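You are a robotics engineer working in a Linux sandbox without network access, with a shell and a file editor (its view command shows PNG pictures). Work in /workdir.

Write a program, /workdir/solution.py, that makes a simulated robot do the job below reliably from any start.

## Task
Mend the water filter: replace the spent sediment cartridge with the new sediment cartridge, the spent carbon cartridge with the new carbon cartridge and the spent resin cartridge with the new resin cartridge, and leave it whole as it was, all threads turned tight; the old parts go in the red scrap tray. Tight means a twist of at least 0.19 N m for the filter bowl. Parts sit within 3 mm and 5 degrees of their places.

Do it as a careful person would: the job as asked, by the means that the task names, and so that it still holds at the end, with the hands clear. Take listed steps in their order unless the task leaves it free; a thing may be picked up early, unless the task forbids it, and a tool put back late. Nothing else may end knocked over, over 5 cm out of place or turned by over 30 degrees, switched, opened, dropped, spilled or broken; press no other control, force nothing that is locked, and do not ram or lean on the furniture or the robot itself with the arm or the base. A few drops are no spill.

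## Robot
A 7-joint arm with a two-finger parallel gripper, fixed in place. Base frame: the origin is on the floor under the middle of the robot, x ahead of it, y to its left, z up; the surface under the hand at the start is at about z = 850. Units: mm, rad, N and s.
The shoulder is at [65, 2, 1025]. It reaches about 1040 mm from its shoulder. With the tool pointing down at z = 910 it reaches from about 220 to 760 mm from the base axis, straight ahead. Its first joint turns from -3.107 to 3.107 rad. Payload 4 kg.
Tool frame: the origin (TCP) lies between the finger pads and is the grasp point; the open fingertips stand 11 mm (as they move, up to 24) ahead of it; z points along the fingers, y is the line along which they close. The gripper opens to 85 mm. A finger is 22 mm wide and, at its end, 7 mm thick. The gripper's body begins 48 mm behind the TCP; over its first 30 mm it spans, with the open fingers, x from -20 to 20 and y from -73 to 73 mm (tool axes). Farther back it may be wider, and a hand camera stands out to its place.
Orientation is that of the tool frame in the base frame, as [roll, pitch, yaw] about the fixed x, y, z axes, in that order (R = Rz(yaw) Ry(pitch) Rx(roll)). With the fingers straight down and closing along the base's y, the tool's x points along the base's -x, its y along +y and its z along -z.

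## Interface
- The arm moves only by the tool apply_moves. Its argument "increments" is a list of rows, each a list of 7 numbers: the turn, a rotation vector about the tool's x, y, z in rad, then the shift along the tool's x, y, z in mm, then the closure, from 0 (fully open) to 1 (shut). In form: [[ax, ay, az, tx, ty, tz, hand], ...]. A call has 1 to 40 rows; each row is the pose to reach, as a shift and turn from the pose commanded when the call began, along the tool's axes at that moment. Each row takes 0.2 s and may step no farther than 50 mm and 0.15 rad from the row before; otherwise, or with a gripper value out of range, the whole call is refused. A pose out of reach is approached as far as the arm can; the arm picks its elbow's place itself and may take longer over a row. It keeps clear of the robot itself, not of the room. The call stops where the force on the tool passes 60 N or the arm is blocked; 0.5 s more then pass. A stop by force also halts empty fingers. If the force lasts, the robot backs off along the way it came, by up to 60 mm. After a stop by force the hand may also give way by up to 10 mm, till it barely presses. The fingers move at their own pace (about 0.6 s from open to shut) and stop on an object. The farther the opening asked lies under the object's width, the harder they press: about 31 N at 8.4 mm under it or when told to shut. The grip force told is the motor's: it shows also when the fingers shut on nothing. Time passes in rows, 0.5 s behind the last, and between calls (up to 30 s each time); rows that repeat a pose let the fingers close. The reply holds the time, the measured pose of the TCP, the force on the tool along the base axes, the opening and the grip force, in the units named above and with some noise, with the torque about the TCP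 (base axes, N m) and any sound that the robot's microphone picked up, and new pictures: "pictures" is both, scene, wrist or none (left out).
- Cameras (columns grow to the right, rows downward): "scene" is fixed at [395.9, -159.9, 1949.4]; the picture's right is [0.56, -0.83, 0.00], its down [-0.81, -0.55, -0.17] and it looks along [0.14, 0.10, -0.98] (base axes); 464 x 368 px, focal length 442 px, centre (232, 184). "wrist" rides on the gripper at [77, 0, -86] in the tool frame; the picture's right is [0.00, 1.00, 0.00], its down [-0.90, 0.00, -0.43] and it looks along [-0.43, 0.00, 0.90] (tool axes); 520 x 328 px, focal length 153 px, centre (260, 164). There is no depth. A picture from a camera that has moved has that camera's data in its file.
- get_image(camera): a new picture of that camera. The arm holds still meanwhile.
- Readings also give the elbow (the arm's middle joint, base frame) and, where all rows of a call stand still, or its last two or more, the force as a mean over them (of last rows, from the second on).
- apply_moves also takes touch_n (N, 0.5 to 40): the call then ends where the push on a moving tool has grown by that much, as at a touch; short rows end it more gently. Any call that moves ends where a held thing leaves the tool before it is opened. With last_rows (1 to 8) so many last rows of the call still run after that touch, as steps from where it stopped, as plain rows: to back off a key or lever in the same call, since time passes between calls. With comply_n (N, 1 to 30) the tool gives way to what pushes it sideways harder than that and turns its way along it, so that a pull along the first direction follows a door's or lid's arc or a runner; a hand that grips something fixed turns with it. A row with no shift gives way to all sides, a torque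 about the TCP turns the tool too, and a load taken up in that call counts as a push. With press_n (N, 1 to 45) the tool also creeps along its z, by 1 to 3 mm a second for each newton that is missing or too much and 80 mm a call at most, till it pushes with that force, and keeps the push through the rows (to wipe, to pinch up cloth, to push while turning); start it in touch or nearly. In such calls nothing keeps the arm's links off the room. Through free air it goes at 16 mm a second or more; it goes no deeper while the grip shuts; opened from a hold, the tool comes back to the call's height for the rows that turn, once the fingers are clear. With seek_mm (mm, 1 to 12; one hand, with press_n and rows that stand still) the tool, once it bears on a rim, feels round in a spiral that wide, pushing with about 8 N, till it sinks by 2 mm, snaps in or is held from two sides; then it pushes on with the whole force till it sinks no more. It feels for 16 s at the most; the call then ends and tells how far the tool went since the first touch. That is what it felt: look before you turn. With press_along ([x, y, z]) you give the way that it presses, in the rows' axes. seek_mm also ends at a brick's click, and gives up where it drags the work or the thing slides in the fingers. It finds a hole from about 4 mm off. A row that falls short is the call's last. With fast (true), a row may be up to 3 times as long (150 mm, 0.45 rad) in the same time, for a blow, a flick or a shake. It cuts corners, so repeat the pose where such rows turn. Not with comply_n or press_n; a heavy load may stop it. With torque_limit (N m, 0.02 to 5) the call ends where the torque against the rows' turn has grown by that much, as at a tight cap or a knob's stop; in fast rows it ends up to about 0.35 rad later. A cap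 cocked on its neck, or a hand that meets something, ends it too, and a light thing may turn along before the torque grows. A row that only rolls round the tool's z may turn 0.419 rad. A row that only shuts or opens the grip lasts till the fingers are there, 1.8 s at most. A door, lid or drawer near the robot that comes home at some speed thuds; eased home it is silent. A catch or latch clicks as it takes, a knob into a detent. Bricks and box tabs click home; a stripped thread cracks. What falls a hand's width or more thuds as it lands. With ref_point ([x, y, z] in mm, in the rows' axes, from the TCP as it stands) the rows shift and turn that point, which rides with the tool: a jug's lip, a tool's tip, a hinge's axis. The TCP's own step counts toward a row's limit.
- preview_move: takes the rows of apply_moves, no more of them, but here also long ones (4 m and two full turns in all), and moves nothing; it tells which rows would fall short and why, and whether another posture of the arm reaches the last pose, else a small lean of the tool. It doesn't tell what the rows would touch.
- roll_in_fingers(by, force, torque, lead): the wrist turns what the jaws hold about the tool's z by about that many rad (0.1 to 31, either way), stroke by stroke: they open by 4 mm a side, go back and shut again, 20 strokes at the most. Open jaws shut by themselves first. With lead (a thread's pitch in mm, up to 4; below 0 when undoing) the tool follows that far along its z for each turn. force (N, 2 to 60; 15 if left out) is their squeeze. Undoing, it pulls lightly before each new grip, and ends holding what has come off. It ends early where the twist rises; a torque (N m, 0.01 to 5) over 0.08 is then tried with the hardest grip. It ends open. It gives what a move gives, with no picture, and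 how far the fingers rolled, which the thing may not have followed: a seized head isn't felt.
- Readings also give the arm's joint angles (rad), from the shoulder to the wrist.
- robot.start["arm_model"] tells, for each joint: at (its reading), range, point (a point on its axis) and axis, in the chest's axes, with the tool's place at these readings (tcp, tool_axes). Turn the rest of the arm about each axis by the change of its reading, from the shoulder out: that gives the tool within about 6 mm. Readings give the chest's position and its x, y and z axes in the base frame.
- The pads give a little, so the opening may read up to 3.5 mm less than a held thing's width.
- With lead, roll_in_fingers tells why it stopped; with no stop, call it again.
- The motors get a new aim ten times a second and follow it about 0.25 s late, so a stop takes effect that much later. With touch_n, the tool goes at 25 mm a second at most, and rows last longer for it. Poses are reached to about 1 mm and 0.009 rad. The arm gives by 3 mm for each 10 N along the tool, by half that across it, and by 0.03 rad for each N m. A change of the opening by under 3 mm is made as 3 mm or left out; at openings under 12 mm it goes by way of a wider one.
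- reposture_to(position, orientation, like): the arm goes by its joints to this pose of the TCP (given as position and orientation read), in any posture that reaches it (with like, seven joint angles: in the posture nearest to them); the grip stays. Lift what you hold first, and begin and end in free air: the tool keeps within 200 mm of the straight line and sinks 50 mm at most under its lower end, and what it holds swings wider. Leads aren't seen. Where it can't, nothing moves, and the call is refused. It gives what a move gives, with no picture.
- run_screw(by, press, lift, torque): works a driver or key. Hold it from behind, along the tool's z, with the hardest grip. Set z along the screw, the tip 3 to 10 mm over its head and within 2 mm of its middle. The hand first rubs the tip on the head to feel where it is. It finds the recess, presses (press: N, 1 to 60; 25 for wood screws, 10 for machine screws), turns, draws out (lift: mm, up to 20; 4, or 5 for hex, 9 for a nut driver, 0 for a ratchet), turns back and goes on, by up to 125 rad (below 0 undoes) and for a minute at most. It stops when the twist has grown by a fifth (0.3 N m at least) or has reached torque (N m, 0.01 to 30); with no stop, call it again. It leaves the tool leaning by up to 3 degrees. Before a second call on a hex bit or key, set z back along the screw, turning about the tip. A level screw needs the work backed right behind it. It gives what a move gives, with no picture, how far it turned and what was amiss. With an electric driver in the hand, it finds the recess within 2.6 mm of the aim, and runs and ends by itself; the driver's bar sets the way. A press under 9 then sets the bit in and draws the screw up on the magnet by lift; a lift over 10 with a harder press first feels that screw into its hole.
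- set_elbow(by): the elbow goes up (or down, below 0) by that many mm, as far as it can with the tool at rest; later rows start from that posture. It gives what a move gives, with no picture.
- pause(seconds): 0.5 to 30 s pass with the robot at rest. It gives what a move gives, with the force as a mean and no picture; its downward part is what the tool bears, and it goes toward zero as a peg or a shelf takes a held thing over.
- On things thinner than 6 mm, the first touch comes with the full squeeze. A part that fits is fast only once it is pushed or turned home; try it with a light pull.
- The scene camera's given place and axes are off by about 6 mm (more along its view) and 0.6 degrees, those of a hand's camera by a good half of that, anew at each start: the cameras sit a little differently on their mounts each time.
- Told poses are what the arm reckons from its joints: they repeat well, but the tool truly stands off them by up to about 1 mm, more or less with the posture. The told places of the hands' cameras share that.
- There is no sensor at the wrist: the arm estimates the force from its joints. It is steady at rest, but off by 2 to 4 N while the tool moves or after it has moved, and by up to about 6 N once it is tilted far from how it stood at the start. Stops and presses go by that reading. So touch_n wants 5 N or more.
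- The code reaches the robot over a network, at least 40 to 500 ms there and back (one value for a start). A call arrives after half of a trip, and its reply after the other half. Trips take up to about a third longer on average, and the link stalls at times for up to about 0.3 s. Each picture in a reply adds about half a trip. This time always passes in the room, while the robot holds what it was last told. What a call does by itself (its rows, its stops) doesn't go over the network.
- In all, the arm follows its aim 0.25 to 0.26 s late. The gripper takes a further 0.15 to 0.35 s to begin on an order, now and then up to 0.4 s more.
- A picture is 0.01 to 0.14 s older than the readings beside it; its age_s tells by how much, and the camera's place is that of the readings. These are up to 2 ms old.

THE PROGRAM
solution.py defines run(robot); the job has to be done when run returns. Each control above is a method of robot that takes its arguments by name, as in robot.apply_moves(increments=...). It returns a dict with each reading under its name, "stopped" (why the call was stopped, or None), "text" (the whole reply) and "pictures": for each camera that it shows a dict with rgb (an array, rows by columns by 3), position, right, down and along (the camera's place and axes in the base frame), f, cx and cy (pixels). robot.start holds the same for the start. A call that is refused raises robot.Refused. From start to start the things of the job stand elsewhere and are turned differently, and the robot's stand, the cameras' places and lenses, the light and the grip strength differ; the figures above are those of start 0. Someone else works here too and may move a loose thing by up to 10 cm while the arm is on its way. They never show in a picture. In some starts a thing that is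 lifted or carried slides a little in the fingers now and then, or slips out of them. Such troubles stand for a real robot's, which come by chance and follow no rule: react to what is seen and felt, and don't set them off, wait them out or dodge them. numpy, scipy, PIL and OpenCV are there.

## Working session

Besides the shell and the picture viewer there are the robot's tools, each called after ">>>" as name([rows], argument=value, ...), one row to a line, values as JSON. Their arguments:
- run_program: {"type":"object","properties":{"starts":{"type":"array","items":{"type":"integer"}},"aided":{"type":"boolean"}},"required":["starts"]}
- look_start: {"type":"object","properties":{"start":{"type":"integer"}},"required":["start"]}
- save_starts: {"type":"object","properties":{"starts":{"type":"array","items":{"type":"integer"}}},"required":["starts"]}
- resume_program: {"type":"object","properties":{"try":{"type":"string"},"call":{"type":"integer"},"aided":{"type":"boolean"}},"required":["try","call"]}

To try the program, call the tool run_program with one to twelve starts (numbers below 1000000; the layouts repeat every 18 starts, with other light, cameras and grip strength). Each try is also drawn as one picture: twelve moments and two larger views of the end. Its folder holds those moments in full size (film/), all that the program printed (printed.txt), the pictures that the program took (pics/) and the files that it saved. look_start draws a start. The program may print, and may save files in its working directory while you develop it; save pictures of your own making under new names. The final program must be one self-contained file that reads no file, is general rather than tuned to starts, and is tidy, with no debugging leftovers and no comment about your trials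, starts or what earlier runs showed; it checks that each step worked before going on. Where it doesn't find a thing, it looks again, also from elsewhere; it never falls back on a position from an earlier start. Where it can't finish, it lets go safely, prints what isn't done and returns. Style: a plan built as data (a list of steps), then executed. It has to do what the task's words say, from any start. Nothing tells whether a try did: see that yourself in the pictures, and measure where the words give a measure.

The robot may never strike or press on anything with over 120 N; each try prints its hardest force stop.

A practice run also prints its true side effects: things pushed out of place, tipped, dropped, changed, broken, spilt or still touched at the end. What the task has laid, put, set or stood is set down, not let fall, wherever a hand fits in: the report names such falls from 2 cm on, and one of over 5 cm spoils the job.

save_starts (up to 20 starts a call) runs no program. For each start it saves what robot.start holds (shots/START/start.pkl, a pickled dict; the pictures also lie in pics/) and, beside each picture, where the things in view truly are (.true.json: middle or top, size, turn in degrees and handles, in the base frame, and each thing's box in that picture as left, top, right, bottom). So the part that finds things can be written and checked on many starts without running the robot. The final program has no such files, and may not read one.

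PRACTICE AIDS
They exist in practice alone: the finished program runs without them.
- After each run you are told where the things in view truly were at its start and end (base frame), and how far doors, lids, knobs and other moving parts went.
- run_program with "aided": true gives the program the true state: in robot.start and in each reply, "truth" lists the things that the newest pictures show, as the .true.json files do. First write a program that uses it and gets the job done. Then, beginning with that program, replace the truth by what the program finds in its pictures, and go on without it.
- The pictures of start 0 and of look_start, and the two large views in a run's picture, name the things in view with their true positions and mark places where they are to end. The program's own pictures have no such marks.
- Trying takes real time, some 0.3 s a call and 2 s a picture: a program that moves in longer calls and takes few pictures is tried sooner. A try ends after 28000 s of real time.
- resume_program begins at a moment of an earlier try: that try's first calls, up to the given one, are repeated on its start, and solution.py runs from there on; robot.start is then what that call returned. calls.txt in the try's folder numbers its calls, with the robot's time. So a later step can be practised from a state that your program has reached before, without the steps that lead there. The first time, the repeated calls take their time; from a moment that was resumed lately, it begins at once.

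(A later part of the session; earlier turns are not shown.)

>>> run_program(starts=[318,264,336,400,401,402,403,404,405,406,407,409])

```text
start 318: the program ran to its end; ended at 1192 s after 614 calls; force stops 0; side effects: none; picture: runs/040_start318/film.png
truly, at the start (base frame, mm): water filter base middle [682.0, -50.0, 876.0], turned -130.0 degrees; new sediment cartridge middle [593.0, 203.0, 896.0], turned -36.0 degrees; new carbon cartridge middle [587.0, 323.0, 896.0], turned 63.0 degrees; new resin cartridge middle [765.0, 188.0, 896.0], turned 22.0 degrees; steady bar middle [682.0, -50.0, 995.0], turned -130.0 degrees; filter bowl middle [736.0, 13.0, 943.0], turned -130.0 degrees; filter bowl middle [682.0, -50.0, 943.0], turned -130.0 degrees; filter bowl middle [629.0, -112.0, 943.0], turned -130.0 degrees; spent sediment cartridge middle [736.0, 13.0, 932.0], turned -130.0 degrees; spent carbon cartridge middle [682.0, -50.0, 932.0], turned -130.0 degrees; spent resin cartridge middle [629.0, -112.0, 932.0], turned -130.0 degrees; red scrap tray top [675.0, -316.0, 854.0], turned -99.0 degrees; empty shampoo bottle middle [485.0, -140.0, 907.0], turned -93.0 degrees; toilet roll middle [385.0, 40.0, 900.0], turned -77.0 degrees
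truly, at the end (base frame, mm): water filter base middle [733.0, -77.0, 876.0], turned -113.0 degrees; new sediment cartridge middle [765.0, -2.0, 932.0], turned -15.0 degrees; new carbon cartridge middle [733.0, -77.0, 932.0], turned 34.0 degrees; new resin cartridge middle [700.0, -152.0, 932.0], turned -38.0 degrees; steady bar middle [733.0, -77.0, 995.0], turned -113.0 degrees; filter bowl middle [765.0, -2.0, 943.0], turned -10.0 degrees; filter bowl middle [733.0, -77.0, 943.0], turned -69.0 degrees; filter bowl middle [701.0, -153.0, 943.0], turned -69.0 degrees; spent sediment cartridge middle [663.0, -246.0, 900.0], turned -118.0 degrees; spent carbon cartridge middle [644.0, -375.0, 900.0], turned -172.0 degrees; spent resin cartridge middle [653.0, -309.0, 900.0], turned -120.0 degrees; red scrap tray top [675.0, -316.0, 854.0], turned -99.0 degrees; empty shampoo bottle middle [485.0, -140.0, 907.0], turned -93.0 degrees; toilet roll middle [385.0, 40.0, 900.0], turned -77.0 degrees; guest soap middle [385.0, 240.0, 862.0], turned -88.0 degrees
truly, parts that move: nail lamp start button slides from 0 (shut) to 3 (open) mm: -0 at the start, -0 to -0 on the way, -0 at the end; uv sanitizer lid turns from 0 (shut) to 105 (open) degrees: -0 at the start, -0 to -0 on the way, -0 at the end; saturday lid of the weekly pill box turns from 0 (shut) to 120 (open) degrees: -0 at the start, -0 to -0 on the way, -0 at the end; friday lid of the weekly pill box turns from 0 (shut) to 120 (open) degrees: -0 at the start, -0 to -0 on the way, -0 at the end; uv sanitizer start button slides from 0 (shut) to 3 (open) mm: -0 at the start, -0 to -0 on the way, -0 at the end; battery tester button slides from 0 (shut) to 3 (open) mm: -0 at the start, -0 to -0 on the way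, -0 at the end
The filter is mended.

start 264: the program ran to its end; ended at 1282 s after 561 calls; force stops 0; side effects: none; picture: runs/040_start264/film.png
truly, at the start (base frame, mm): water filter base middle [682.0, -50.0, 876.0], turned -130.0 degrees; new sediment cartridge middle [593.0, 203.0, 896.0], turned -36.0 degrees; new carbon cartridge middle [587.0, 323.0, 896.0], turned 63.0 degrees; new resin cartridge middle [765.0, 188.0, 896.0], turned 22.0 degrees; steady bar middle [682.0, -50.0, 995.0], turned -130.0 degrees; filter bowl middle [736.0, 13.0, 943.0], turned -130.0 degrees; filter bowl middle [682.0, -50.0, 943.0], turned -130.0 degrees; filter bowl middle [629.0, -112.0, 943.0], turned -130.0 degrees; spent sediment cartridge middle [736.0, 13.0, 932.0], turned -130.0 degrees; spent carbon cartridge middle [682.0, -50.0, 932.0], turned -130.0 degrees; spent resin cartridge middle [629.0, -112.0, 932.0], turned -130.0 degrees; red scrap tray top [675.0, -316.0, 854.0], turned -99.0 degrees; toilet roll middle [385.0, 40.0, 900.0], turned -77.0 degrees; empty shampoo bottle middle [485.0, -140.0, 907.0], turned -93.0 degrees; guest soap middle [385.0, 240.0, 862.0], turned -88.0 degrees
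truly, at the end (base frame, mm): water filter base middle [687.0, -53.0, 876.0], turned -145.0 degrees; new sediment cartridge middle [755.0, -6.0, 932.0], turned -47.0 degrees; new carbon cartridge middle [687.0, -53.0, 932.0], turned 40.0 degrees; new resin cartridge middle [620.0, -99.0, 932.0], turned -11.0 degrees; steady bar middle [687.0, -52.0, 995.0], turned -145.0 degrees; filter bowl middle [754.0, -6.0, 943.0], turned -97.0 degrees; filter bowl middle [687.0, -53.0, 943.0], turned -96.0 degrees; filter bowl middle [620.0, -100.0, 943.0], turned -100.0 degrees; spent sediment cartridge middle [664.0, -247.0, 900.0], turned -153.0 degrees; spent carbon cartridge middle [652.0, -312.0, 900.0], turned -158.0 degrees; spent resin cartridge middle [642.0, -379.0, 900.0], turned 179.0 degrees; red scrap tray top [675.0, -316.0, 854.0], turned -99.0 degrees; toilet roll middle [385.0, 40.0, 900.0], turned -77.0 degrees; empty shampoo bottle middle [485.0, -140.0, 907.0], turned -93.0 degrees; guest soap middle [385.0, 240.0, 862.0], turned -88.0 degrees
truly, parts that move: nail lamp start button slides from 0 (shut) to 3 (open) mm: -0 at the start, -0 to -0 on the way, -0 at the end; uv sanitizer lid turns from 0 (shut) to 105 (open) degrees: -0 at the start, -0 to -0 on the way, -0 at the end; uv sanitizer start button slides from 0 (shut) to 3 (open) mm: -0 at the start, -0 to -0 on the way, -0 at the end; saturday lid of the weekly pill box turns from 0 (shut) to 120 (open) degrees: -0 at the start, -0 to -0 on the way, -0 at the end; friday lid of the weekly pill box turns from 0 (shut) to 120 (open) degrees: -0 at the start, -0 to -0 on the way, -0 at the end; battery tester button slides from 0 (shut) to 3 (open) mm: -0 at the start, -0 to -0 on the way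, -0 at the end
The filter is mended.

start 336: the program ran to its end; ended at 1337 s after 562 calls; force stops 0; side effects: none; picture: runs/040_start336/film.png
truly, at the start (base frame, mm): water filter base middle [682.0, -50.0, 876.0], turned -130.0 degrees; new sediment cartridge middle [593.0, 203.0, 896.0], turned -36.0 degrees; new carbon cartridge middle [587.0, 323.0, 896.0], turned 63.0 degrees; new resin cartridge middle [765.0, 188.0, 896.0], turned 22.0 degrees; steady bar middle [682.0, -50.0, 995.0], turned -130.0 degrees; filter bowl middle [736.0, 13.0, 943.0], turned -130.0 degrees; filter bowl middle [682.0, -50.0, 943.0], turned -130.0 degrees; filter bowl middle [629.0, -112.0, 943.0], turned -130.0 degrees; spent sediment cartridge middle [736.0, 13.0, 932.0], turned -130.0 degrees; spent carbon cartridge middle [682.0, -50.0, 932.0], turned -130.0 degrees; spent resin cartridge middle [629.0, -112.0, 932.0], turned -130.0 degrees; red scrap tray top [675.0, -316.0, 854.0], turned -99.0 degrees; toilet roll middle [385.0, 40.0, 900.0], turned -77.0 degrees; guest soap middle [385.0, 240.0, 862.0], turned -88.0 degrees; empty shampoo bottle middle [485.0, -140.0, 907.0], turned -93.0 degrees; amber shade middle [445.0, 360.0, 857.0], turned -89.0 degrees
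truly, at the end (base frame, mm): water filter base middle [683.0, -48.0, 876.0], turned -130.0 degrees; new sediment cartridge middle [735.0, 15.0, 932.0], turned -32.0 degrees; new carbon cartridge middle [682.0, -49.0, 932.0], turned 50.0 degrees; new resin cartridge middle [630.0, -111.0, 932.0], turned -3.0 degrees; steady bar middle [683.0, -48.0, 995.0], turned -130.0 degrees; filter bowl middle [735.0, 14.0, 943.0], turned -84.0 degrees; filter bowl middle [683.0, -48.0, 943.0], turned -105.0 degrees; filter bowl middle [630.0, -111.0, 943.0], turned -85.0 degrees; spent sediment cartridge middle [663.0, -248.0, 900.0], turned -154.0 degrees; spent carbon cartridge middle [653.0, -312.0, 900.0], turned -153.0 degrees; spent resin cartridge middle [643.0, -379.0, 900.0], turned 162.0 degrees; red scrap tray top [675.0, -316.0, 854.0], turned -99.0 degrees; toilet roll middle [385.0, 40.0, 900.0], turned -77.0 degrees; empty shampoo bottle middle [485.0, -140.0, 907.0], turned -93.0 degrees; guest soap middle [385.0, 240.0, 862.0], turned -88.0 degrees
truly, parts that move: nail lamp start button slides from 0 (shut) to 3 (open) mm: -0 at the start, -0 to -0 on the way, -0 at the end; uv sanitizer lid turns from 0 (shut) to 105 (open) degrees: -0 at the start, -0 to -0 on the way, -0 at the end; uv sanitizer start button slides from 0 (shut) to 3 (open) mm: -0 at the start, -0 to -0 on the way, -0 at the end; saturday lid of the weekly pill box turns from 0 (shut) to 120 (open) degrees: -0 at the start, -0 to -0 on the way, -0 at the end; friday lid of the weekly pill box turns from 0 (shut) to 120 (open) degrees: -0 at the start, -0 to -0 on the way, -0 at the end; battery tester button slides from 0 (shut) to 3 (open) mm: -0 at the start, -0 to -0 on the way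, -0 at the end
The filter is mended.

start 400: the program ran to its end; ended at 1305 s after 601 calls; force stops 0; side effects: none; picture: runs/040_start400/film.png
truly, at the start (base frame, mm): water filter base middle [510.0, -49.0, 876.0], turned -97.0 degrees; new sediment cartridge middle [644.0, 116.0, 896.0], turned -58.0 degrees; new carbon cartridge middle [671.0, 240.0, 896.0], turned -172.0 degrees; new resin cartridge middle [556.0, 285.0, 901.0], turned -133.0 degrees; steady bar middle [510.0, -49.0, 995.0], turned -97.0 degrees; filter bowl middle [520.0, 33.0, 943.0], turned -97.0 degrees; filter bowl middle [510.0, -49.0, 943.0], turned -97.0 degrees; filter bowl middle [500.0, -130.0, 943.0], turned -97.0 degrees; spent sediment cartridge middle [520.0, 33.0, 932.0], turned -97.0 degrees; spent carbon cartridge middle [510.0, -49.0, 932.0], turned -97.0 degrees; spent resin cartridge middle [500.0, -130.0, 932.0], turned -97.0 degrees; red scrap tray top [516.0, -366.0, 854.0], turned -93.0 degrees; empty shampoo bottle middle [385.0, -190.0, 907.0], turned -93.0 degrees; red scrap tray middle [516.0, -366.0, 865.0], turned -93.0 degrees; toilet roll middle [285.0, -10.0, 900.0], turned -77.0 degrees; gold ring middle [542.0, -525.0, 857.0], turned 90.0 degrees
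truly, at the end (base frame, mm): water filter base middle [509.0, -49.0, 876.0], turned -98.0 degrees; steady bar middle [509.0, -48.0, 995.0], turned -98.0 degrees; filter bowl middle [520.0, 33.0, 943.0], turned -52.0 degrees; filter bowl middle [509.0, -49.0, 943.0], turned 164.0 degrees; filter bowl middle [498.0, -130.0, 943.0], turned -30.0 degrees; spent sediment cartridge middle [497.0, -299.0, 900.0], turned -135.0 degrees; spent carbon cartridge middle [491.0, -429.0, 900.0], turned 178.0 degrees; spent resin cartridge middle [492.0, -364.0, 900.0], turned -120.0 degrees; red scrap tray top [516.0, -366.0, 854.0], turned -93.0 degrees; empty shampoo bottle middle [385.0, -190.0, 907.0], turned -93.0 degrees; toilet roll middle [266.0, -5.0, 900.0], turned -61.0 degrees; nail lamp start button middle [767.0, -101.0, 958.0], slid to -0.0 (shut 0.0, open 3.0); guest soap middle [285.0, 190.0, 862.0], turned -88.0 degrees; new cartridge tray middle [536.0, 243.0, 854.0], turned -91.0 degrees; nail lamp middle [800.0, -65.0, 903.0], turned -90.0 degrees
truly, parts that move: nail lamp start button slides from 0 (shut) to 3 (open) mm: -0 at the start, -0 to -0 on the way, -0 at the end; uv sanitizer lid turns from 0 (shut) to 105 (open) degrees: -0 at the start, -0 to -0 on the way, -0 at the end; battery tester button slides from 0 (shut) to 3 (open) mm: -0 at the start, -0 to -0 on the way, -0 at the end; saturday lid of the weekly pill box turns from 0 (shut) to 120 (open) degrees: -0 at the start, -0 to -0 on the way, -0 at the end; friday lid of the weekly pill box turns from 0 (shut) to 120 (open) degrees: -0 at the start, -0 to -0 on the way, -0 at the end
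put the carbon bowl back: it slipped out of the fingers
The filter is mended.

start 401: the program ran to its end; ended at 1087 s after 543 calls; force stops 0; side effects: none; picture: runs/040_start401/film.png
truly, at the start (base frame, mm): water filter base middle [636.0, -47.0, 876.0], turned -100.0 degrees; new sediment cartridge middle [664.0, 179.0, 896.0], turned 104.0 degrees; new carbon cartridge middle [496.0, 164.0, 901.0], turned -96.0 degrees; new resin cartridge middle [656.0, 321.0, 896.0], turned 143.0 degrees; steady bar middle [636.0, -47.0, 995.0], turned -100.0 degrees; filter bowl middle [650.0, 34.0, 943.0], turned -100.0 degrees; filter bowl middle [636.0, -47.0, 943.0], turned -100.0 degrees; filter bowl middle [621.0, -127.0, 943.0], turned -100.0 degrees; spent sediment cartridge middle [650.0, 34.0, 932.0], turned -100.0 degrees; spent carbon cartridge middle [636.0, -47.0, 932.0], turned -100.0 degrees; spent resin cartridge middle [621.0, -127.0, 932.0], turned -100.0 degrees; red scrap tray top [590.0, -356.0, 854.0], turned -67.0 degrees; toilet roll middle [285.0, -10.0, 900.0], turned -77.0 degrees; guest soap middle [285.0, 190.0, 862.0], turned -88.0 degrees; new cartridge tray middle [505.0, 242.0, 854.0], turned -96.0 degrees; amber shade middle [345.0, 310.0, 857.0], turned -89.0 degrees
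truly, at the end (base frame, mm): water filter base middle [635.0, -47.0, 876.0], turned -100.0 degrees; new sediment cartridge middle [649.0, 34.0, 932.0], turned 160.0 degrees; new carbon cartridge middle [636.0, -47.0, 932.0], turned -121.0 degrees; new resin cartridge middle [620.0, -128.0, 932.0], turned 106.0 degrees; steady bar middle [635.0, -46.0, 995.0], turned -100.0 degrees; filter bowl middle [650.0, 34.0, 943.0], turned -53.0 degrees; filter bowl middle [635.0, -47.0, 943.0], turned -52.0 degrees; filter bowl middle [620.0, -127.0, 943.0], turned -54.0 degrees; spent sediment cartridge middle [567.0, -309.0, 900.0], turned -142.0 degrees; spent carbon cartridge middle [636.0, -410.0, 900.0], turned -131.0 degrees; spent resin cartridge middle [611.0, -350.0, 900.0], turned -120.0 degrees; empty shampoo bottle middle [385.0, -190.0, 907.0], turned -93.0 degrees; toilet roll middle [285.0, -10.0, 900.0], turned -77.0 degrees; nail lamp start button middle [767.0, -101.0, 958.0], slid to -0.0 (shut 0.0, open 3.0); guest soap middle [285.0, 190.0, 862.0], turned -88.0 degrees; new cartridge tray middle [505.0, 242.0, 854.0], turned -96.0 degrees
truly, parts that move: nail lamp start button slides from 0 (shut) to 3 (open) mm: -0 at the start, -0 to -0 on the way, -0 at the end; battery tester button slides from 0 (shut) to 3 (open) mm: -0 at the start, -0 to -0 on the way, -0 at the end; uv sanitizer lid turns from 0 (shut) to 105 (open) degrees: -0 at the start, -0 to -0 on the way, -0 at the end; uv sanitizer start button slides from 0 (shut) to 3 (open) mm: -0 at the start, -0 to -0 on the way, -0 at the end; saturday lid of the weekly pill box turns from 0 (shut) to 120 (open) degrees: -0 at the start, -0 to -0 on the way, -0 at the end; toothbrush button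 slides from 0 (shut) to 3 (open) mm: -0 at the start, -0 to -0 on the way, -0 at the end
The filter is mended.

start 402: the program ran to its end; ended at 1315 s after 581 calls; force stops 0; side effects: none; picture: runs/040_start402/film.png
truly, at the start (base frame, mm): water filter base middle [579.0, -7.0, 876.0], turned -61.0 degrees; new sediment cartridge middle [645.0, 330.0, 896.0], turned -49.0 degrees; new carbon cartridge middle [667.0, 217.0, 896.0], turned 163.0 degrees; new resin cartridge middle [502.0, 219.0, 901.0], turned -111.0 degrees; steady bar middle [579.0, -7.0, 995.0], turned -61.0 degrees; filter bowl middle [540.0, 65.0, 943.0], turned -61.0 degrees; filter bowl middle [579.0, -7.0, 943.0], turned -61.0 degrees; filter bowl middle [619.0, -79.0, 943.0], turned -61.0 degrees; spent sediment cartridge middle [540.0, 65.0, 932.0], turned -61.0 degrees; spent carbon cartridge middle [579.0, -7.0, 932.0], turned -61.0 degrees; spent resin cartridge middle [619.0, -79.0, 932.0], turned -61.0 degrees; red scrap tray top [637.0, -315.0, 854.0], turned -89.0 degrees; empty shampoo bottle middle [385.0, -140.0, 907.0], turned -93.0 degrees; toilet roll middle [285.0, 40.0, 900.0], turned -77.0 degrees; nail lamp start button middle [767.0, -51.0, 958.0], slid to -0.0 (shut 0.0, open 3.0); red scrap tray middle [637.0, -315.0, 865.0], turned -89.0 degrees
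truly, at the end (base frame, mm): water filter base middle [580.0, -7.0, 876.0], turned -61.0 degrees; new sediment cartridge middle [539.0, 65.0, 932.0], turned -70.0 degrees; new carbon cartridge middle [579.0, -6.0, 932.0], turned 28.0 degrees; new resin cartridge middle [619.0, -79.0, 932.0], turned 146.0 degrees; steady bar middle [579.0, -7.0, 995.0], turned -61.0 degrees; filter bowl middle [540.0, 65.0, 943.0], turned -14.0 degrees; filter bowl middle [580.0, -7.0, 943.0], turned -15.0 degrees; filter bowl middle [619.0, -79.0, 943.0], turned -21.0 degrees; spent sediment cartridge middle [615.0, -247.0, 900.0], turned -139.0 degrees; spent carbon cartridge middle [638.0, -378.0, 900.0], turned -90.0 degrees; spent resin cartridge middle [618.0, -314.0, 900.0], turned -108.0 degrees; red scrap tray top [637.0, -315.0, 854.0], turned -89.0 degrees; empty shampoo bottle middle [385.0, -140.0, 907.0], turned -93.0 degrees; toilet roll middle [285.0, 40.0, 900.0], turned -77.0 degrees; nail lamp start button middle [767.0, -51.0, 958.0], slid to -0.0 (shut 0.0, open 3.0); new cartridge tray middle [519.0, 276.0, 854.0], turned -105.0 degrees
truly, parts that move: nail lamp start button slides from 0 (shut) to 3 (open) mm: -0 at the start, -0 to -0 on the way, -0 at the end; uv sanitizer lid turns from 0 (shut) to 105 (open) degrees: -0 at the start, -0 to -0 on the way, -0 at the end; uv sanitizer start button slides from 0 (shut) to 3 (open) mm: -0 at the start, -0 to -0 on the way, -0 at the end; battery tester button slides from 0 (shut) to 3 (open) mm: -0 at the start, -0 to -0 on the way, -0 at the end; toothbrush button slides from 0 (shut) to 3 (open) mm: -0 at the start, -0 to -0 on the way, -0 at the end; ultrasonic cleaner lid turns from 0 (shut) to 105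 (open) degrees: -0 at the start, -0 to -0 on the way, -0 at the end; saturday lid of the weekly pill box turns from 0 (shut) to 120 (open) degrees: -0 at the start, -0 to -0 on the way, -0 at the end
take the steady bar off: it slipped out of the fingers
take the steady bar off: the filter is not to be seen
The filter is mended.

start 403: the program ran to its end; ended at 1054 s after 538 calls; force stops 0; side effects: none; picture: runs/040_start403/film.png
truly, at the start (base frame, mm): water filter base middle [613.0, -162.0, 876.0], turned -90.0 degrees; new sediment cartridge middle [676.0, 60.0, 896.0], turned 15.0 degrees; new carbon cartridge middle [502.0, 1.0, 896.0], turned -163.0 degrees; new resin cartridge middle [487.0, 159.0, 896.0], turned 151.0 degrees; steady bar middle [613.0, -162.0, 995.0], turned -90.0 degrees; filter bowl middle [613.0, -80.0, 943.0], turned -90.0 degrees; filter bowl middle [613.0, -162.0, 943.0], turned -90.0 degrees; filter bowl middle [613.0, -244.0, 943.0], turned -90.0 degrees; spent sediment cartridge middle [613.0, -80.0, 932.0], turned -90.0 degrees; spent carbon cartridge middle [613.0, -162.0, 932.0], turned -90.0 degrees; spent resin cartridge middle [613.0, -244.0, 932.0], turned -90.0 degrees; red scrap tray top [513.0, -429.0, 854.0], turned -86.0 degrees; empty shampoo bottle middle [385.0, -290.0, 907.0], turned -93.0 degrees; toilet roll middle [285.0, -110.0, 900.0], turned -77.0 degrees; red scrap tray middle [513.0, -429.0, 865.0], turned -86.0 degrees
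truly, at the end (base frame, mm): water filter base middle [613.0, -162.0, 876.0], turned -90.0 degrees; new sediment cartridge middle [613.0, -80.0, 932.0], turned 1.0 degrees; new carbon cartridge middle [612.0, -162.0, 932.0], turned -179.0 degrees; new resin cartridge middle [613.0, -244.0, 932.0], turned 106.0 degrees; steady bar middle [613.0, -162.0, 995.0], turned -90.0 degrees; filter bowl middle [613.0, -80.0, 943.0], turned -113.0 degrees; filter bowl middle [613.0, -162.0, 943.0], turned -44.0 degrees; filter bowl middle [613.0, -244.0, 943.0], turned -66.0 degrees; spent sediment cartridge middle [486.0, -363.0, 900.0], turned -122.0 degrees; spent carbon cartridge middle [494.0, -496.0, 900.0], turned -100.0 degrees; spent resin cartridge middle [490.0, -431.0, 900.0], turned -111.0 degrees; red scrap tray top [513.0, -429.0, 854.0], turned -86.0 degrees; toilet roll middle [285.0, -110.0, 900.0], turned -77.0 degrees; empty shampoo bottle middle [385.0, -290.0, 907.0], turned -93.0 degrees; nail lamp start button middle [767.0, -201.0, 958.0], slid to -0.0 (shut 0.0, open 3.0); guest soap middle [285.0, 90.0, 862.0], turned -88.0 degrees
truly, parts that move: nail lamp start button slides from 0 (shut) to 3 (open) mm: -0 at the start, -0 to -0 on the way, -0 at the end; uv sanitizer lid turns from 0 (shut) to 105 (open) degrees: -0 at the start, -0 to -0 on the way, -0 at the end; uv sanitizer start button slides from 0 (shut) to 3 (open) mm: -0 at the start, -0 to -0 on the way, -0 at the end; battery tester button slides from 0 (shut) to 3 (open) mm: -0 at the start, -0 to -0 on the way, -0 at the end; saturday lid of the weekly pill box turns from 0 (shut) to 120 (open) degrees: -0 at the start, -0 to -0 on the way, -0 at the end; friday lid of the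 weekly pill box turns from 0 (shut) to 120 (open) degrees: -0 at the start, -0 to -0 on the way, -0 at the end
The filter is mended.

start 404: the program ran to its end; ended at 1051 s after 541 calls; force stops 0; side effects: none; picture: runs/040_start404/film.png
truly, at the start (base frame, mm): water filter base middle [566.0, -97.0, 876.0], turned -106.0 degrees; new sediment cartridge middle [548.0, 317.0, 901.0], turned -36.0 degrees; new carbon cartridge middle [685.0, 150.0, 896.0], turned 27.0 degrees; new resin cartridge middle [494.0, 123.0, 896.0], turned 74.0 degrees; steady bar middle [566.0, -97.0, 995.0], turned -106.0 degrees; filter bowl middle [589.0, -18.0, 943.0], turned -106.0 degrees; filter bowl middle [566.0, -97.0, 943.0], turned -106.0 degrees; filter bowl middle [543.0, -176.0, 943.0], turned -106.0 degrees; spent sediment cartridge middle [589.0, -18.0, 932.0], turned -106.0 degrees; spent carbon cartridge middle [566.0, -97.0, 932.0], turned -106.0 degrees; spent resin cartridge middle [543.0, -176.0, 932.0], turned -106.0 degrees; red scrap tray top [605.0, -365.0, 854.0], turned -95.0 degrees; toilet roll middle [285.0, -10.0, 900.0], turned -77.0 degrees; empty shampoo bottle middle [385.0, -190.0, 907.0], turned -93.0 degrees; guest soap middle [285.0, 190.0, 862.0], turned -88.0 degrees
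truly, at the end (base frame, mm): water filter base middle [565.0, -97.0, 876.0], turned -106.0 degrees; new sediment cartridge middle [589.0, -18.0, 932.0], turned -116.0 degrees; new carbon cartridge middle [565.0, -96.0, 932.0], turned -134.0 degrees; new resin cartridge middle [541.0, -175.0, 932.0], turned 37.0 degrees; steady bar middle [566.0, -97.0, 995.0], turned -107.0 degrees; filter bowl middle [589.0, -18.0, 943.0], turned -12.0 degrees; filter bowl middle [565.0, -97.0, 943.0], turned -57.0 degrees; filter bowl middle [542.0, -175.0, 943.0], turned -60.0 degrees; spent sediment cartridge middle [587.0, -295.0, 900.0], turned -134.0 degrees; spent carbon cartridge middle [581.0, -362.0, 900.0], turned -131.0 degrees; spent resin cartridge middle [634.0, -301.0, 900.0], turned 109.0 degrees; red scrap tray top [605.0, -365.0, 854.0], turned -95.0 degrees; empty shampoo bottle middle [385.0, -190.0, 907.0], turned -93.0 degrees; toilet roll middle [285.0, -10.0, 900.0], turned -77.0 degrees; nail lamp start button middle [767.0, -101.0, 958.0], slid to -0.0 (shut 0.0, open 3.0); guest soap middle [285.0, 190.0, 862.0], turned -88.0 degrees
truly, parts that move: nail lamp start button slides from 0 (shut) to 3 (open) mm: -0 at the start, -0 to -0 on the way, -0 at the end; uv sanitizer lid turns from 0 (shut) to 105 (open) degrees: -0 at the start, -0 to -0 on the way, -0 at the end; uv sanitizer start button slides from 0 (shut) to 3 (open) mm: -0 at the start, -0 to -0 on the way, -0 at the end; saturday lid of the weekly pill box turns from 0 (shut) to 120 (open) degrees: -0 at the start, -0 to -0 on the way, -0 at the end; friday lid of the weekly pill box turns from 0 (shut) to 120 (open) degrees: -0 at the start, -0 to -0 on the way, -0 at the end; battery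 tester button slides from 0 (shut) to 3 (open) mm: -0 at the start, -0 to -0 on the way, -0 at the end
The filter is mended.

start 405: the program ran to its end; ended at 1291 s after 546 calls; force stops 0; side effects: none; picture: runs/040_start405/film.png
truly, at the start (base frame, mm): water filter base middle [532.0, 49.0, 876.0], turned -105.0 degrees; new sediment cartridge middle [664.0, 292.0, 896.0], turned -152.0 degrees; new carbon cartridge middle [665.0, 424.0, 896.0], turned 0.0 degrees; new resin cartridge middle [540.0, 342.0, 901.0], turned -44.0 degrees; steady bar middle [532.0, 49.0, 995.0], turned -105.0 degrees; filter bowl middle [553.0, 128.0, 943.0], turned -105.0 degrees; filter bowl middle [532.0, 49.0, 943.0], turned -105.0 degrees; filter bowl middle [511.0, -31.0, 943.0], turned -105.0 degrees; spent sediment cartridge middle [553.0, 128.0, 932.0], turned -105.0 degrees; spent carbon cartridge middle [532.0, 49.0, 932.0], turned -105.0 degrees; spent resin cartridge middle [511.0, -31.0, 932.0], turned -105.0 degrees; red scrap tray top [626.0, -234.0, 854.0], turned -100.0 degrees; toilet roll middle [285.0, 90.0, 900.0], turned -77.0 degrees; guest soap middle [285.0, 290.0, 862.0], turned -88.0 degrees; amber shade middle [345.0, 410.0, 857.0], turned -89.0 degrees
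truly, at the end (base frame, mm): water filter base middle [533.0, 49.0, 876.0], turned -106.0 degrees; new sediment cartridge middle [555.0, 127.0, 932.0], turned -22.0 degrees; new carbon cartridge middle [533.0, 48.0, 932.0], turned -31.0 degrees; new resin cartridge middle [511.0, -30.0, 932.0], turned 30.0 degrees; steady bar middle [533.0, 49.0, 995.0], turned -106.0 degrees; filter bowl middle [555.0, 127.0, 943.0], turned -59.0 degrees; filter bowl middle [533.0, 49.0, 943.0], turned -60.0 degrees; filter bowl middle [510.0, -30.0, 943.0], turned -60.0 degrees; spent sediment cartridge middle [596.0, -296.0, 900.0], turned -148.0 degrees; spent carbon cartridge middle [619.0, -166.0, 900.0], turned -169.0 degrees; spent resin cartridge middle [605.0, -231.0, 900.0], turned -124.0 degrees; red scrap tray top [626.0, -234.0, 854.0], turned -100.0 degrees; empty shampoo bottle middle [385.0, -90.0, 907.0], turned -93.0 degrees; toilet roll middle [285.0, 90.0, 900.0], turned -77.0 degrees; nail lamp start button middle [767.0, -1.0, 958.0], slid to -0.0 (shut 0.0, open 3.0); guest soap middle [285.0, 290.0, 862.0], turned -88.0 degrees
truly, parts that move: nail lamp start button slides from 0 (shut) to 3 (open) mm: -0 at the start, -0 to -0 on the way, -0 at the end; uv sanitizer lid turns from 0 (shut) to 105 (open) degrees: -0 at the start, -0 to -0 on the way, -0 at the end; uv sanitizer start button slides from 0 (shut) to 3 (open) mm: -0 at the start, -0 to -0 on the way, -0 at the end; battery tester button slides from 0 (shut) to 3 (open) mm: -0 at the start, -0 to -0 on the way, -0 at the end; toothbrush button slides from 0 (shut) to 3 (open) mm: -0 at the start, -0 to -0 on the way, -0 at the end; saturday lid of the weekly pill box turns from 0 (shut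) to 120 (open) degrees: -0 at the start, -0 to -0 on the way, -0 at the end
The filter is mended.

start 406: the program ran to its end; ended at 1109 s after 546 calls; force stops 0; side effects: none; picture: runs/040_start406/film.png
truly, at the start (base frame, mm): water filter base middle [282.0, -533.0, 876.0], turned -94.0 degrees; new sediment cartridge middle [606.0, -343.0, 896.0], turned 60.0 degrees; new carbon cartridge middle [482.0, -469.0, 896.0], turned -91.0 degrees; new resin cartridge middle [465.0, -238.0, 896.0], turned 33.0 degrees; steady bar middle [282.0, -533.0, 995.0], turned -94.0 degrees; filter bowl middle [288.0, -451.0, 943.0], turned -94.0 degrees; filter bowl middle [282.0, -533.0, 943.0], turned -94.0 degrees; filter bowl middle [276.0, -614.0, 943.0], turned -94.0 degrees; spent sediment cartridge middle [288.0, -451.0, 932.0], turned -94.0 degrees; spent carbon cartridge middle [282.0, -533.0, 932.0], turned -94.0 degrees; spent resin cartridge middle [276.0, -614.0, 932.0], turned -94.0 degrees; red scrap tray top [130.0, -773.0, 854.0], turned -131.0 degrees; toilet roll middle [124.0, -279.0, 900.0], turned -122.0 degrees; empty shampoo bottle middle [67.0, -477.0, 907.0], turned -138.0 degrees; guest soap middle [265.0, -138.0, 862.0], turned -133.0 degrees; amber shade middle [392.0, -96.0, 857.0], turned -134.0 degrees
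truly, at the end (base frame, mm): water filter base middle [280.0, -532.0, 876.0], turned -95.0 degrees; new sediment cartridge middle [288.0, -451.0, 932.0], turned 50.0 degrees; new carbon cartridge middle [280.0, -532.0, 932.0], turned -111.0 degrees; new resin cartridge middle [273.0, -614.0, 932.0], turned 15.0 degrees; steady bar middle [280.0, -533.0, 995.0], turned -95.0 degrees; filter bowl middle [288.0, -451.0, 943.0], turned -50.0 degrees; filter bowl middle [280.0, -532.0, 943.0], turned -49.0 degrees; filter bowl middle [273.0, -614.0, 943.0], turned -49.0 degrees; spent sediment cartridge middle [159.0, -709.0, 900.0], turned -136.0 degrees; spent carbon cartridge middle [67.0, -813.0, 900.0], turned -117.0 degrees; spent resin cartridge middle [113.0, -761.0, 900.0], turned -132.0 degrees; toilet roll middle [124.0, -279.0, 900.0], turned -122.0 degrees; empty shampoo bottle middle [67.0, -477.0, 907.0], turned -138.0 degrees; guest soap middle [265.0, -138.0, 862.0], turned -133.0 degrees; nail lamp start button middle [400.0, -685.0, 958.0], slid to -0.0 (shut 0.0, open 3.0); new cartridge tray middle [502.0, -304.0, 854.0], turned -135.0 degrees
truly, parts that move: nail lamp start button slides from 0 (shut) to 3 (open) mm: -0 at the start, -0 to -0 on the way, -0 at the end; uv sanitizer start button slides from 0 (shut) to 3 (open) mm: -0 at the start, -0 to -0 on the way, -0 at the end; uv sanitizer lid turns from 0 (shut) to 105 (open) degrees: -0 at the start, -0 to -0 on the way, -0 at the end; battery tester button slides from 0 (shut) to 3 (open) mm: -0 at the start, -0 to -0 on the way, -0 at the end; toothbrush button slides from 0 (shut) to 3 (open) mm: -0 at the start, -0 to -0 on the way, -0 at the end; saturday lid of the weekly pill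 box turns from 0 (shut) to 120 (open) degrees: -0 at the start, -0 to -0 on the way, -0 at the end; friday lid of the weekly pill box turns from 0 (shut) to 120 (open) degrees: -0 at the start, -0 to -0 on the way, -0 at the end
The filter is mended.

start 407: the program ran to its end; ended at 1244 s after 653 calls; force stops 0; side effects: none; picture: runs/040_start407/film.png
truly, at the start (base frame, mm): water filter base middle [537.0, -77.0, 876.0], turned -66.0 degrees; new sediment cartridge middle [671.0, 159.0, 896.0], turned -121.0 degrees; new carbon cartridge middle [594.0, 194.0, 901.0], turned -55.0 degrees; new resin cartridge middle [489.0, 109.0, 896.0], turned 75.0 degrees; steady bar middle [537.0, -77.0, 995.0], turned -66.0 degrees; filter bowl middle [504.0, -2.0, 943.0], turned -66.0 degrees; filter bowl middle [537.0, -77.0, 943.0], turned -66.0 degrees; filter bowl middle [571.0, -151.0, 943.0], turned -66.0 degrees; spent sediment cartridge middle [504.0, -2.0, 932.0], turned -66.0 degrees; spent carbon cartridge middle [537.0, -77.0, 932.0], turned -66.0 degrees; spent resin cartridge middle [571.0, -151.0, 932.0], turned -66.0 degrees; red scrap tray top [625.0, -358.0, 854.0], turned -90.0 degrees; toilet roll middle [285.0, -10.0, 900.0], turned -77.0 degrees; empty shampoo bottle middle [385.0, -190.0, 907.0], turned -93.0 degrees; guest soap middle [285.0, 190.0, 862.0], turned -88.0 degrees; amber shade middle [345.0, 310.0, 857.0], turned -89.0 degrees
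truly, at the end (base frame, mm): water filter base middle [536.0, -77.0, 876.0], turned -66.0 degrees; new sediment cartridge middle [503.0, -3.0, 932.0], turned 108.0 degrees; new carbon cartridge middle [535.0, -77.0, 932.0], turned 27.0 degrees; new resin cartridge middle [570.0, -152.0, 932.0], turned -2.0 degrees; steady bar middle [537.0, -77.0, 995.0], turned -66.0 degrees; filter bowl middle [503.0, -2.0, 943.0], turned -19.0 degrees; filter bowl middle [536.0, -77.0, 943.0], turned -21.0 degrees; filter bowl middle [569.0, -152.0, 943.0], turned 55.0 degrees; spent sediment cartridge middle [602.0, -290.0, 900.0], turned -93.0 degrees; spent carbon cartridge middle [631.0, -423.0, 900.0], turned -93.0 degrees; spent resin cartridge middle [648.0, -293.0, 900.0], turned -76.0 degrees; red scrap tray top [625.0, -358.0, 854.0], turned -90.0 degrees; empty shampoo bottle middle [385.0, -190.0, 907.0], turned -93.0 degrees; toilet roll middle [285.0, -10.0, 900.0], turned -77.0 degrees; nail lamp start button middle [767.0, -101.0, 958.0], slid to -0.0 (shut 0.0, open 3.0); guest soap middle [285.0, 190.0, 862.0], turned -88.0 degrees
truly, parts that move: nail lamp start button slides from 0 (shut) to 3 (open) mm: -0 at the start, -0 to -0 on the way, -0 at the end; uv sanitizer lid turns from 0 (shut) to 105 (open) degrees: -0 at the start, -0 to -0 on the way, -0 at the end; uv sanitizer start button slides from 0 (shut) to 3 (open) mm: -0 at the start, -0 to -0 on the way, -0 at the end; battery tester button slides from 0 (shut) to 3 (open) mm: -0 at the start, -0 to -0 on the way, -0 at the end; ultrasonic cleaner lid turns from 0 (shut) to 105 (open) degrees: -0 at the start, -0 to -0 on the way, -0 at the end; saturday lid of the weekly pill box turns from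 0 (shut) to 120 (open) degrees: -0 at the start, -0 to -0 on the way, -0 at the end
put the resin bowl back: it slipped out of the fingers
put the resin bowl back: the resin bowl is not where it was
put the steady bar back: it slipped out of the fingers
The filter is mended.

start 409: the program ran to its end; ended at 1168 s after 540 calls; force stops 0; side effects: none; picture: runs/040_start409/film.png
truly, at the start (base frame, mm): water filter base middle [508.0, -51.0, 876.0], turned -87.0 degrees; new sediment cartridge middle [665.0, 228.0, 896.0], turned -23.0 degrees; new carbon cartridge middle [585.0, 361.0, 901.0], turned -176.0 degrees; new resin cartridge middle [488.0, 328.0, 896.0], turned -69.0 degrees; steady bar middle [508.0, -51.0, 995.0], turned -87.0 degrees; filter bowl middle [504.0, 31.0, 943.0], turned -87.0 degrees; filter bowl middle [508.0, -51.0, 943.0], turned -87.0 degrees; filter bowl middle [513.0, -133.0, 943.0], turned -87.0 degrees; spent sediment cartridge middle [504.0, 31.0, 932.0], turned -87.0 degrees; spent carbon cartridge middle [508.0, -51.0, 932.0], turned -87.0 degrees; spent resin cartridge middle [513.0, -133.0, 932.0], turned -87.0 degrees; red scrap tray top [621.0, -310.0, 854.0], turned -91.0 degrees; toilet roll middle [285.0, 40.0, 900.0], turned -77.0 degrees; empty shampoo bottle middle [385.0, -140.0, 907.0], turned -93.0 degrees; guest soap middle [285.0, 240.0, 862.0], turned -88.0 degrees; amber shade middle [345.0, 360.0, 857.0], turned -89.0 degrees
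truly, at the end (base frame, mm): water filter base middle [508.0, -51.0, 876.0], turned -87.0 degrees; new resin cartridge middle [512.0, -133.0, 932.0], turned -77.0 degrees; steady bar middle [508.0, -51.0, 995.0], turned -87.0 degrees; filter bowl middle [503.0, 31.0, 943.0], turned -41.0 degrees; filter bowl middle [508.0, -51.0, 943.0], turned -62.0 degrees; filter bowl middle [512.0, -133.0, 943.0], turned -40.0 degrees; spent sediment cartridge middle [603.0, -245.0, 900.0], turned -115.0 degrees; spent carbon cartridge middle [622.0, -377.0, 900.0], turned -114.0 degrees; spent resin cartridge middle [602.0, -309.0, 900.0], turned -123.0 degrees; empty shampoo bottle middle [385.0, -140.0, 907.0], turned -93.0 degrees; toilet roll middle [285.0, 40.0, 900.0], turned -77.0 degrees; nail lamp start button middle [767.0, -51.0, 958.0], slid to -0.0 (shut 0.0, open 3.0); nail lamp middle [800.0, -15.0, 903.0], turned -90.0 degrees; red scrap tray middle [621.0, -310.0, 865.0], turned -91.0 degrees
truly, parts that move: nail lamp start button slides from 0 (shut) to 3 (open) mm: -0 at the start, -0 to -0 on the way, -0 at the end; uv sanitizer lid turns from 0 (shut) to 105 (open) degrees: -0 at the start, -0 to -0 on the way, -0 at the end; uv sanitizer start button slides from 0 (shut) to 3 (open) mm: -0 at the start, -0 to -0 on the way, -0 at the end; battery tester button slides from 0 (shut) to 3 (open) mm: -0 at the start, -0 to -0 on the way, -0 at the end; saturday lid of the weekly pill box turns from 0 (shut) to 120 (open) degrees: -0 at the start, -0 to -0 on the way, -0 at the end; friday lid of the weekly pill box turns from 0 (shut) to 120 (open) degrees: -0 at the start, -0 to -0 on the way, -0 at the end
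The filter is mended.
```

```bash
cd /workdir && cmp solution.py final_040.py && echo same && ls runs | tail -15 && cat poses.py && cat chk.py && cat runs/040_start318/printed.txt | head -50
```

```text
same
038_start300
038_start318
039_start264
040_start264
040_start318
040_start336
040_start400
040_start401
040_start402
040_start403
040_start404
040_start405
040_start406
040_start407
040_start409
"""TCP poses of the wrist pictures of a final-build try"""
import sys,glob,json,numpy as np
run,a,b=sys.argv[1],float(sys.argv[2]),float(sys.argv[3])
L=[l.split() for l in open(f'runs/{run}/calls.txt')]
gets=[(int(l[0]),float(l[1])) for l in L if l[3]=='get_image']
fs=sorted(glob.glob(f'runs/{run}/pics/*.json'),key=lambda p:int(p.split('/')[-1].split('_')[0])); fs=[f for f in fs if '/000_' not in f and 'true' not in f]
C=np.array([[0,1,0],[-.9017,0,-.4323],[-.4323,0,.9017]]).T
for (n,t),f in zip(gets,fs):
    if a<=t<=b and 'wrist' in f:
        j=json.load(open(f)); R=np.array([j['right'],j['down'],j['along']]).T@C.T; p=np.array(j['position'])-R@[77,0,-86]
        print(n,t,f.split('/')[-1][:-11],p.round(),R[:,2].round(2),'h%.0f'%np.degrees(np.arctan2(R[1,0],R[0,0])))
import sys,glob
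from PIL import Image
runs=sys.argv[1:]
W=Image.new('RGB',(1560,492*len(runs)))
for r,run in enumerate(runs):
    sc=sorted(int(f.split('/')[-1].split('_')[0]) for f in glob.glob(f'runs/{run}/pics/*_scene.png'))
    wr=sorted(int(f.split('/')[-1].split('_')[0]) for f in glob.glob(f'runs/{run}/pics/*_wrist.png'))
    before=[n for n in wr if n<sc[-2]][-2:]
    for c,n in enumerate(before):
        W.paste(Image.open(f'runs/{run}/pics/{n:03d}_wrist.png').convert('RGB').resize((780,492),Image.LANCZOS),(780*c,492*r))
W.save('v/chk.png')
The filter is mended.
```

```bash
cd /workdir && python3 chk.py 040_start400 040_start409; ls runs/040_start318; ls runs/040_start318/film; wc -l runs/040_start318/calls.txt
```

```text
calls.txt
film
film.png
pics
printed.txt
solution.py
00_0s.png
01_47s.png
02_80s.png
03_134s.png
04_209s.png
05_273s.png
06_490s.png
07_617s.png
08_790s.png
09_932s.png
10_1030s.png
11_1192s.png
614 runs/040_start318/calls.txt
```

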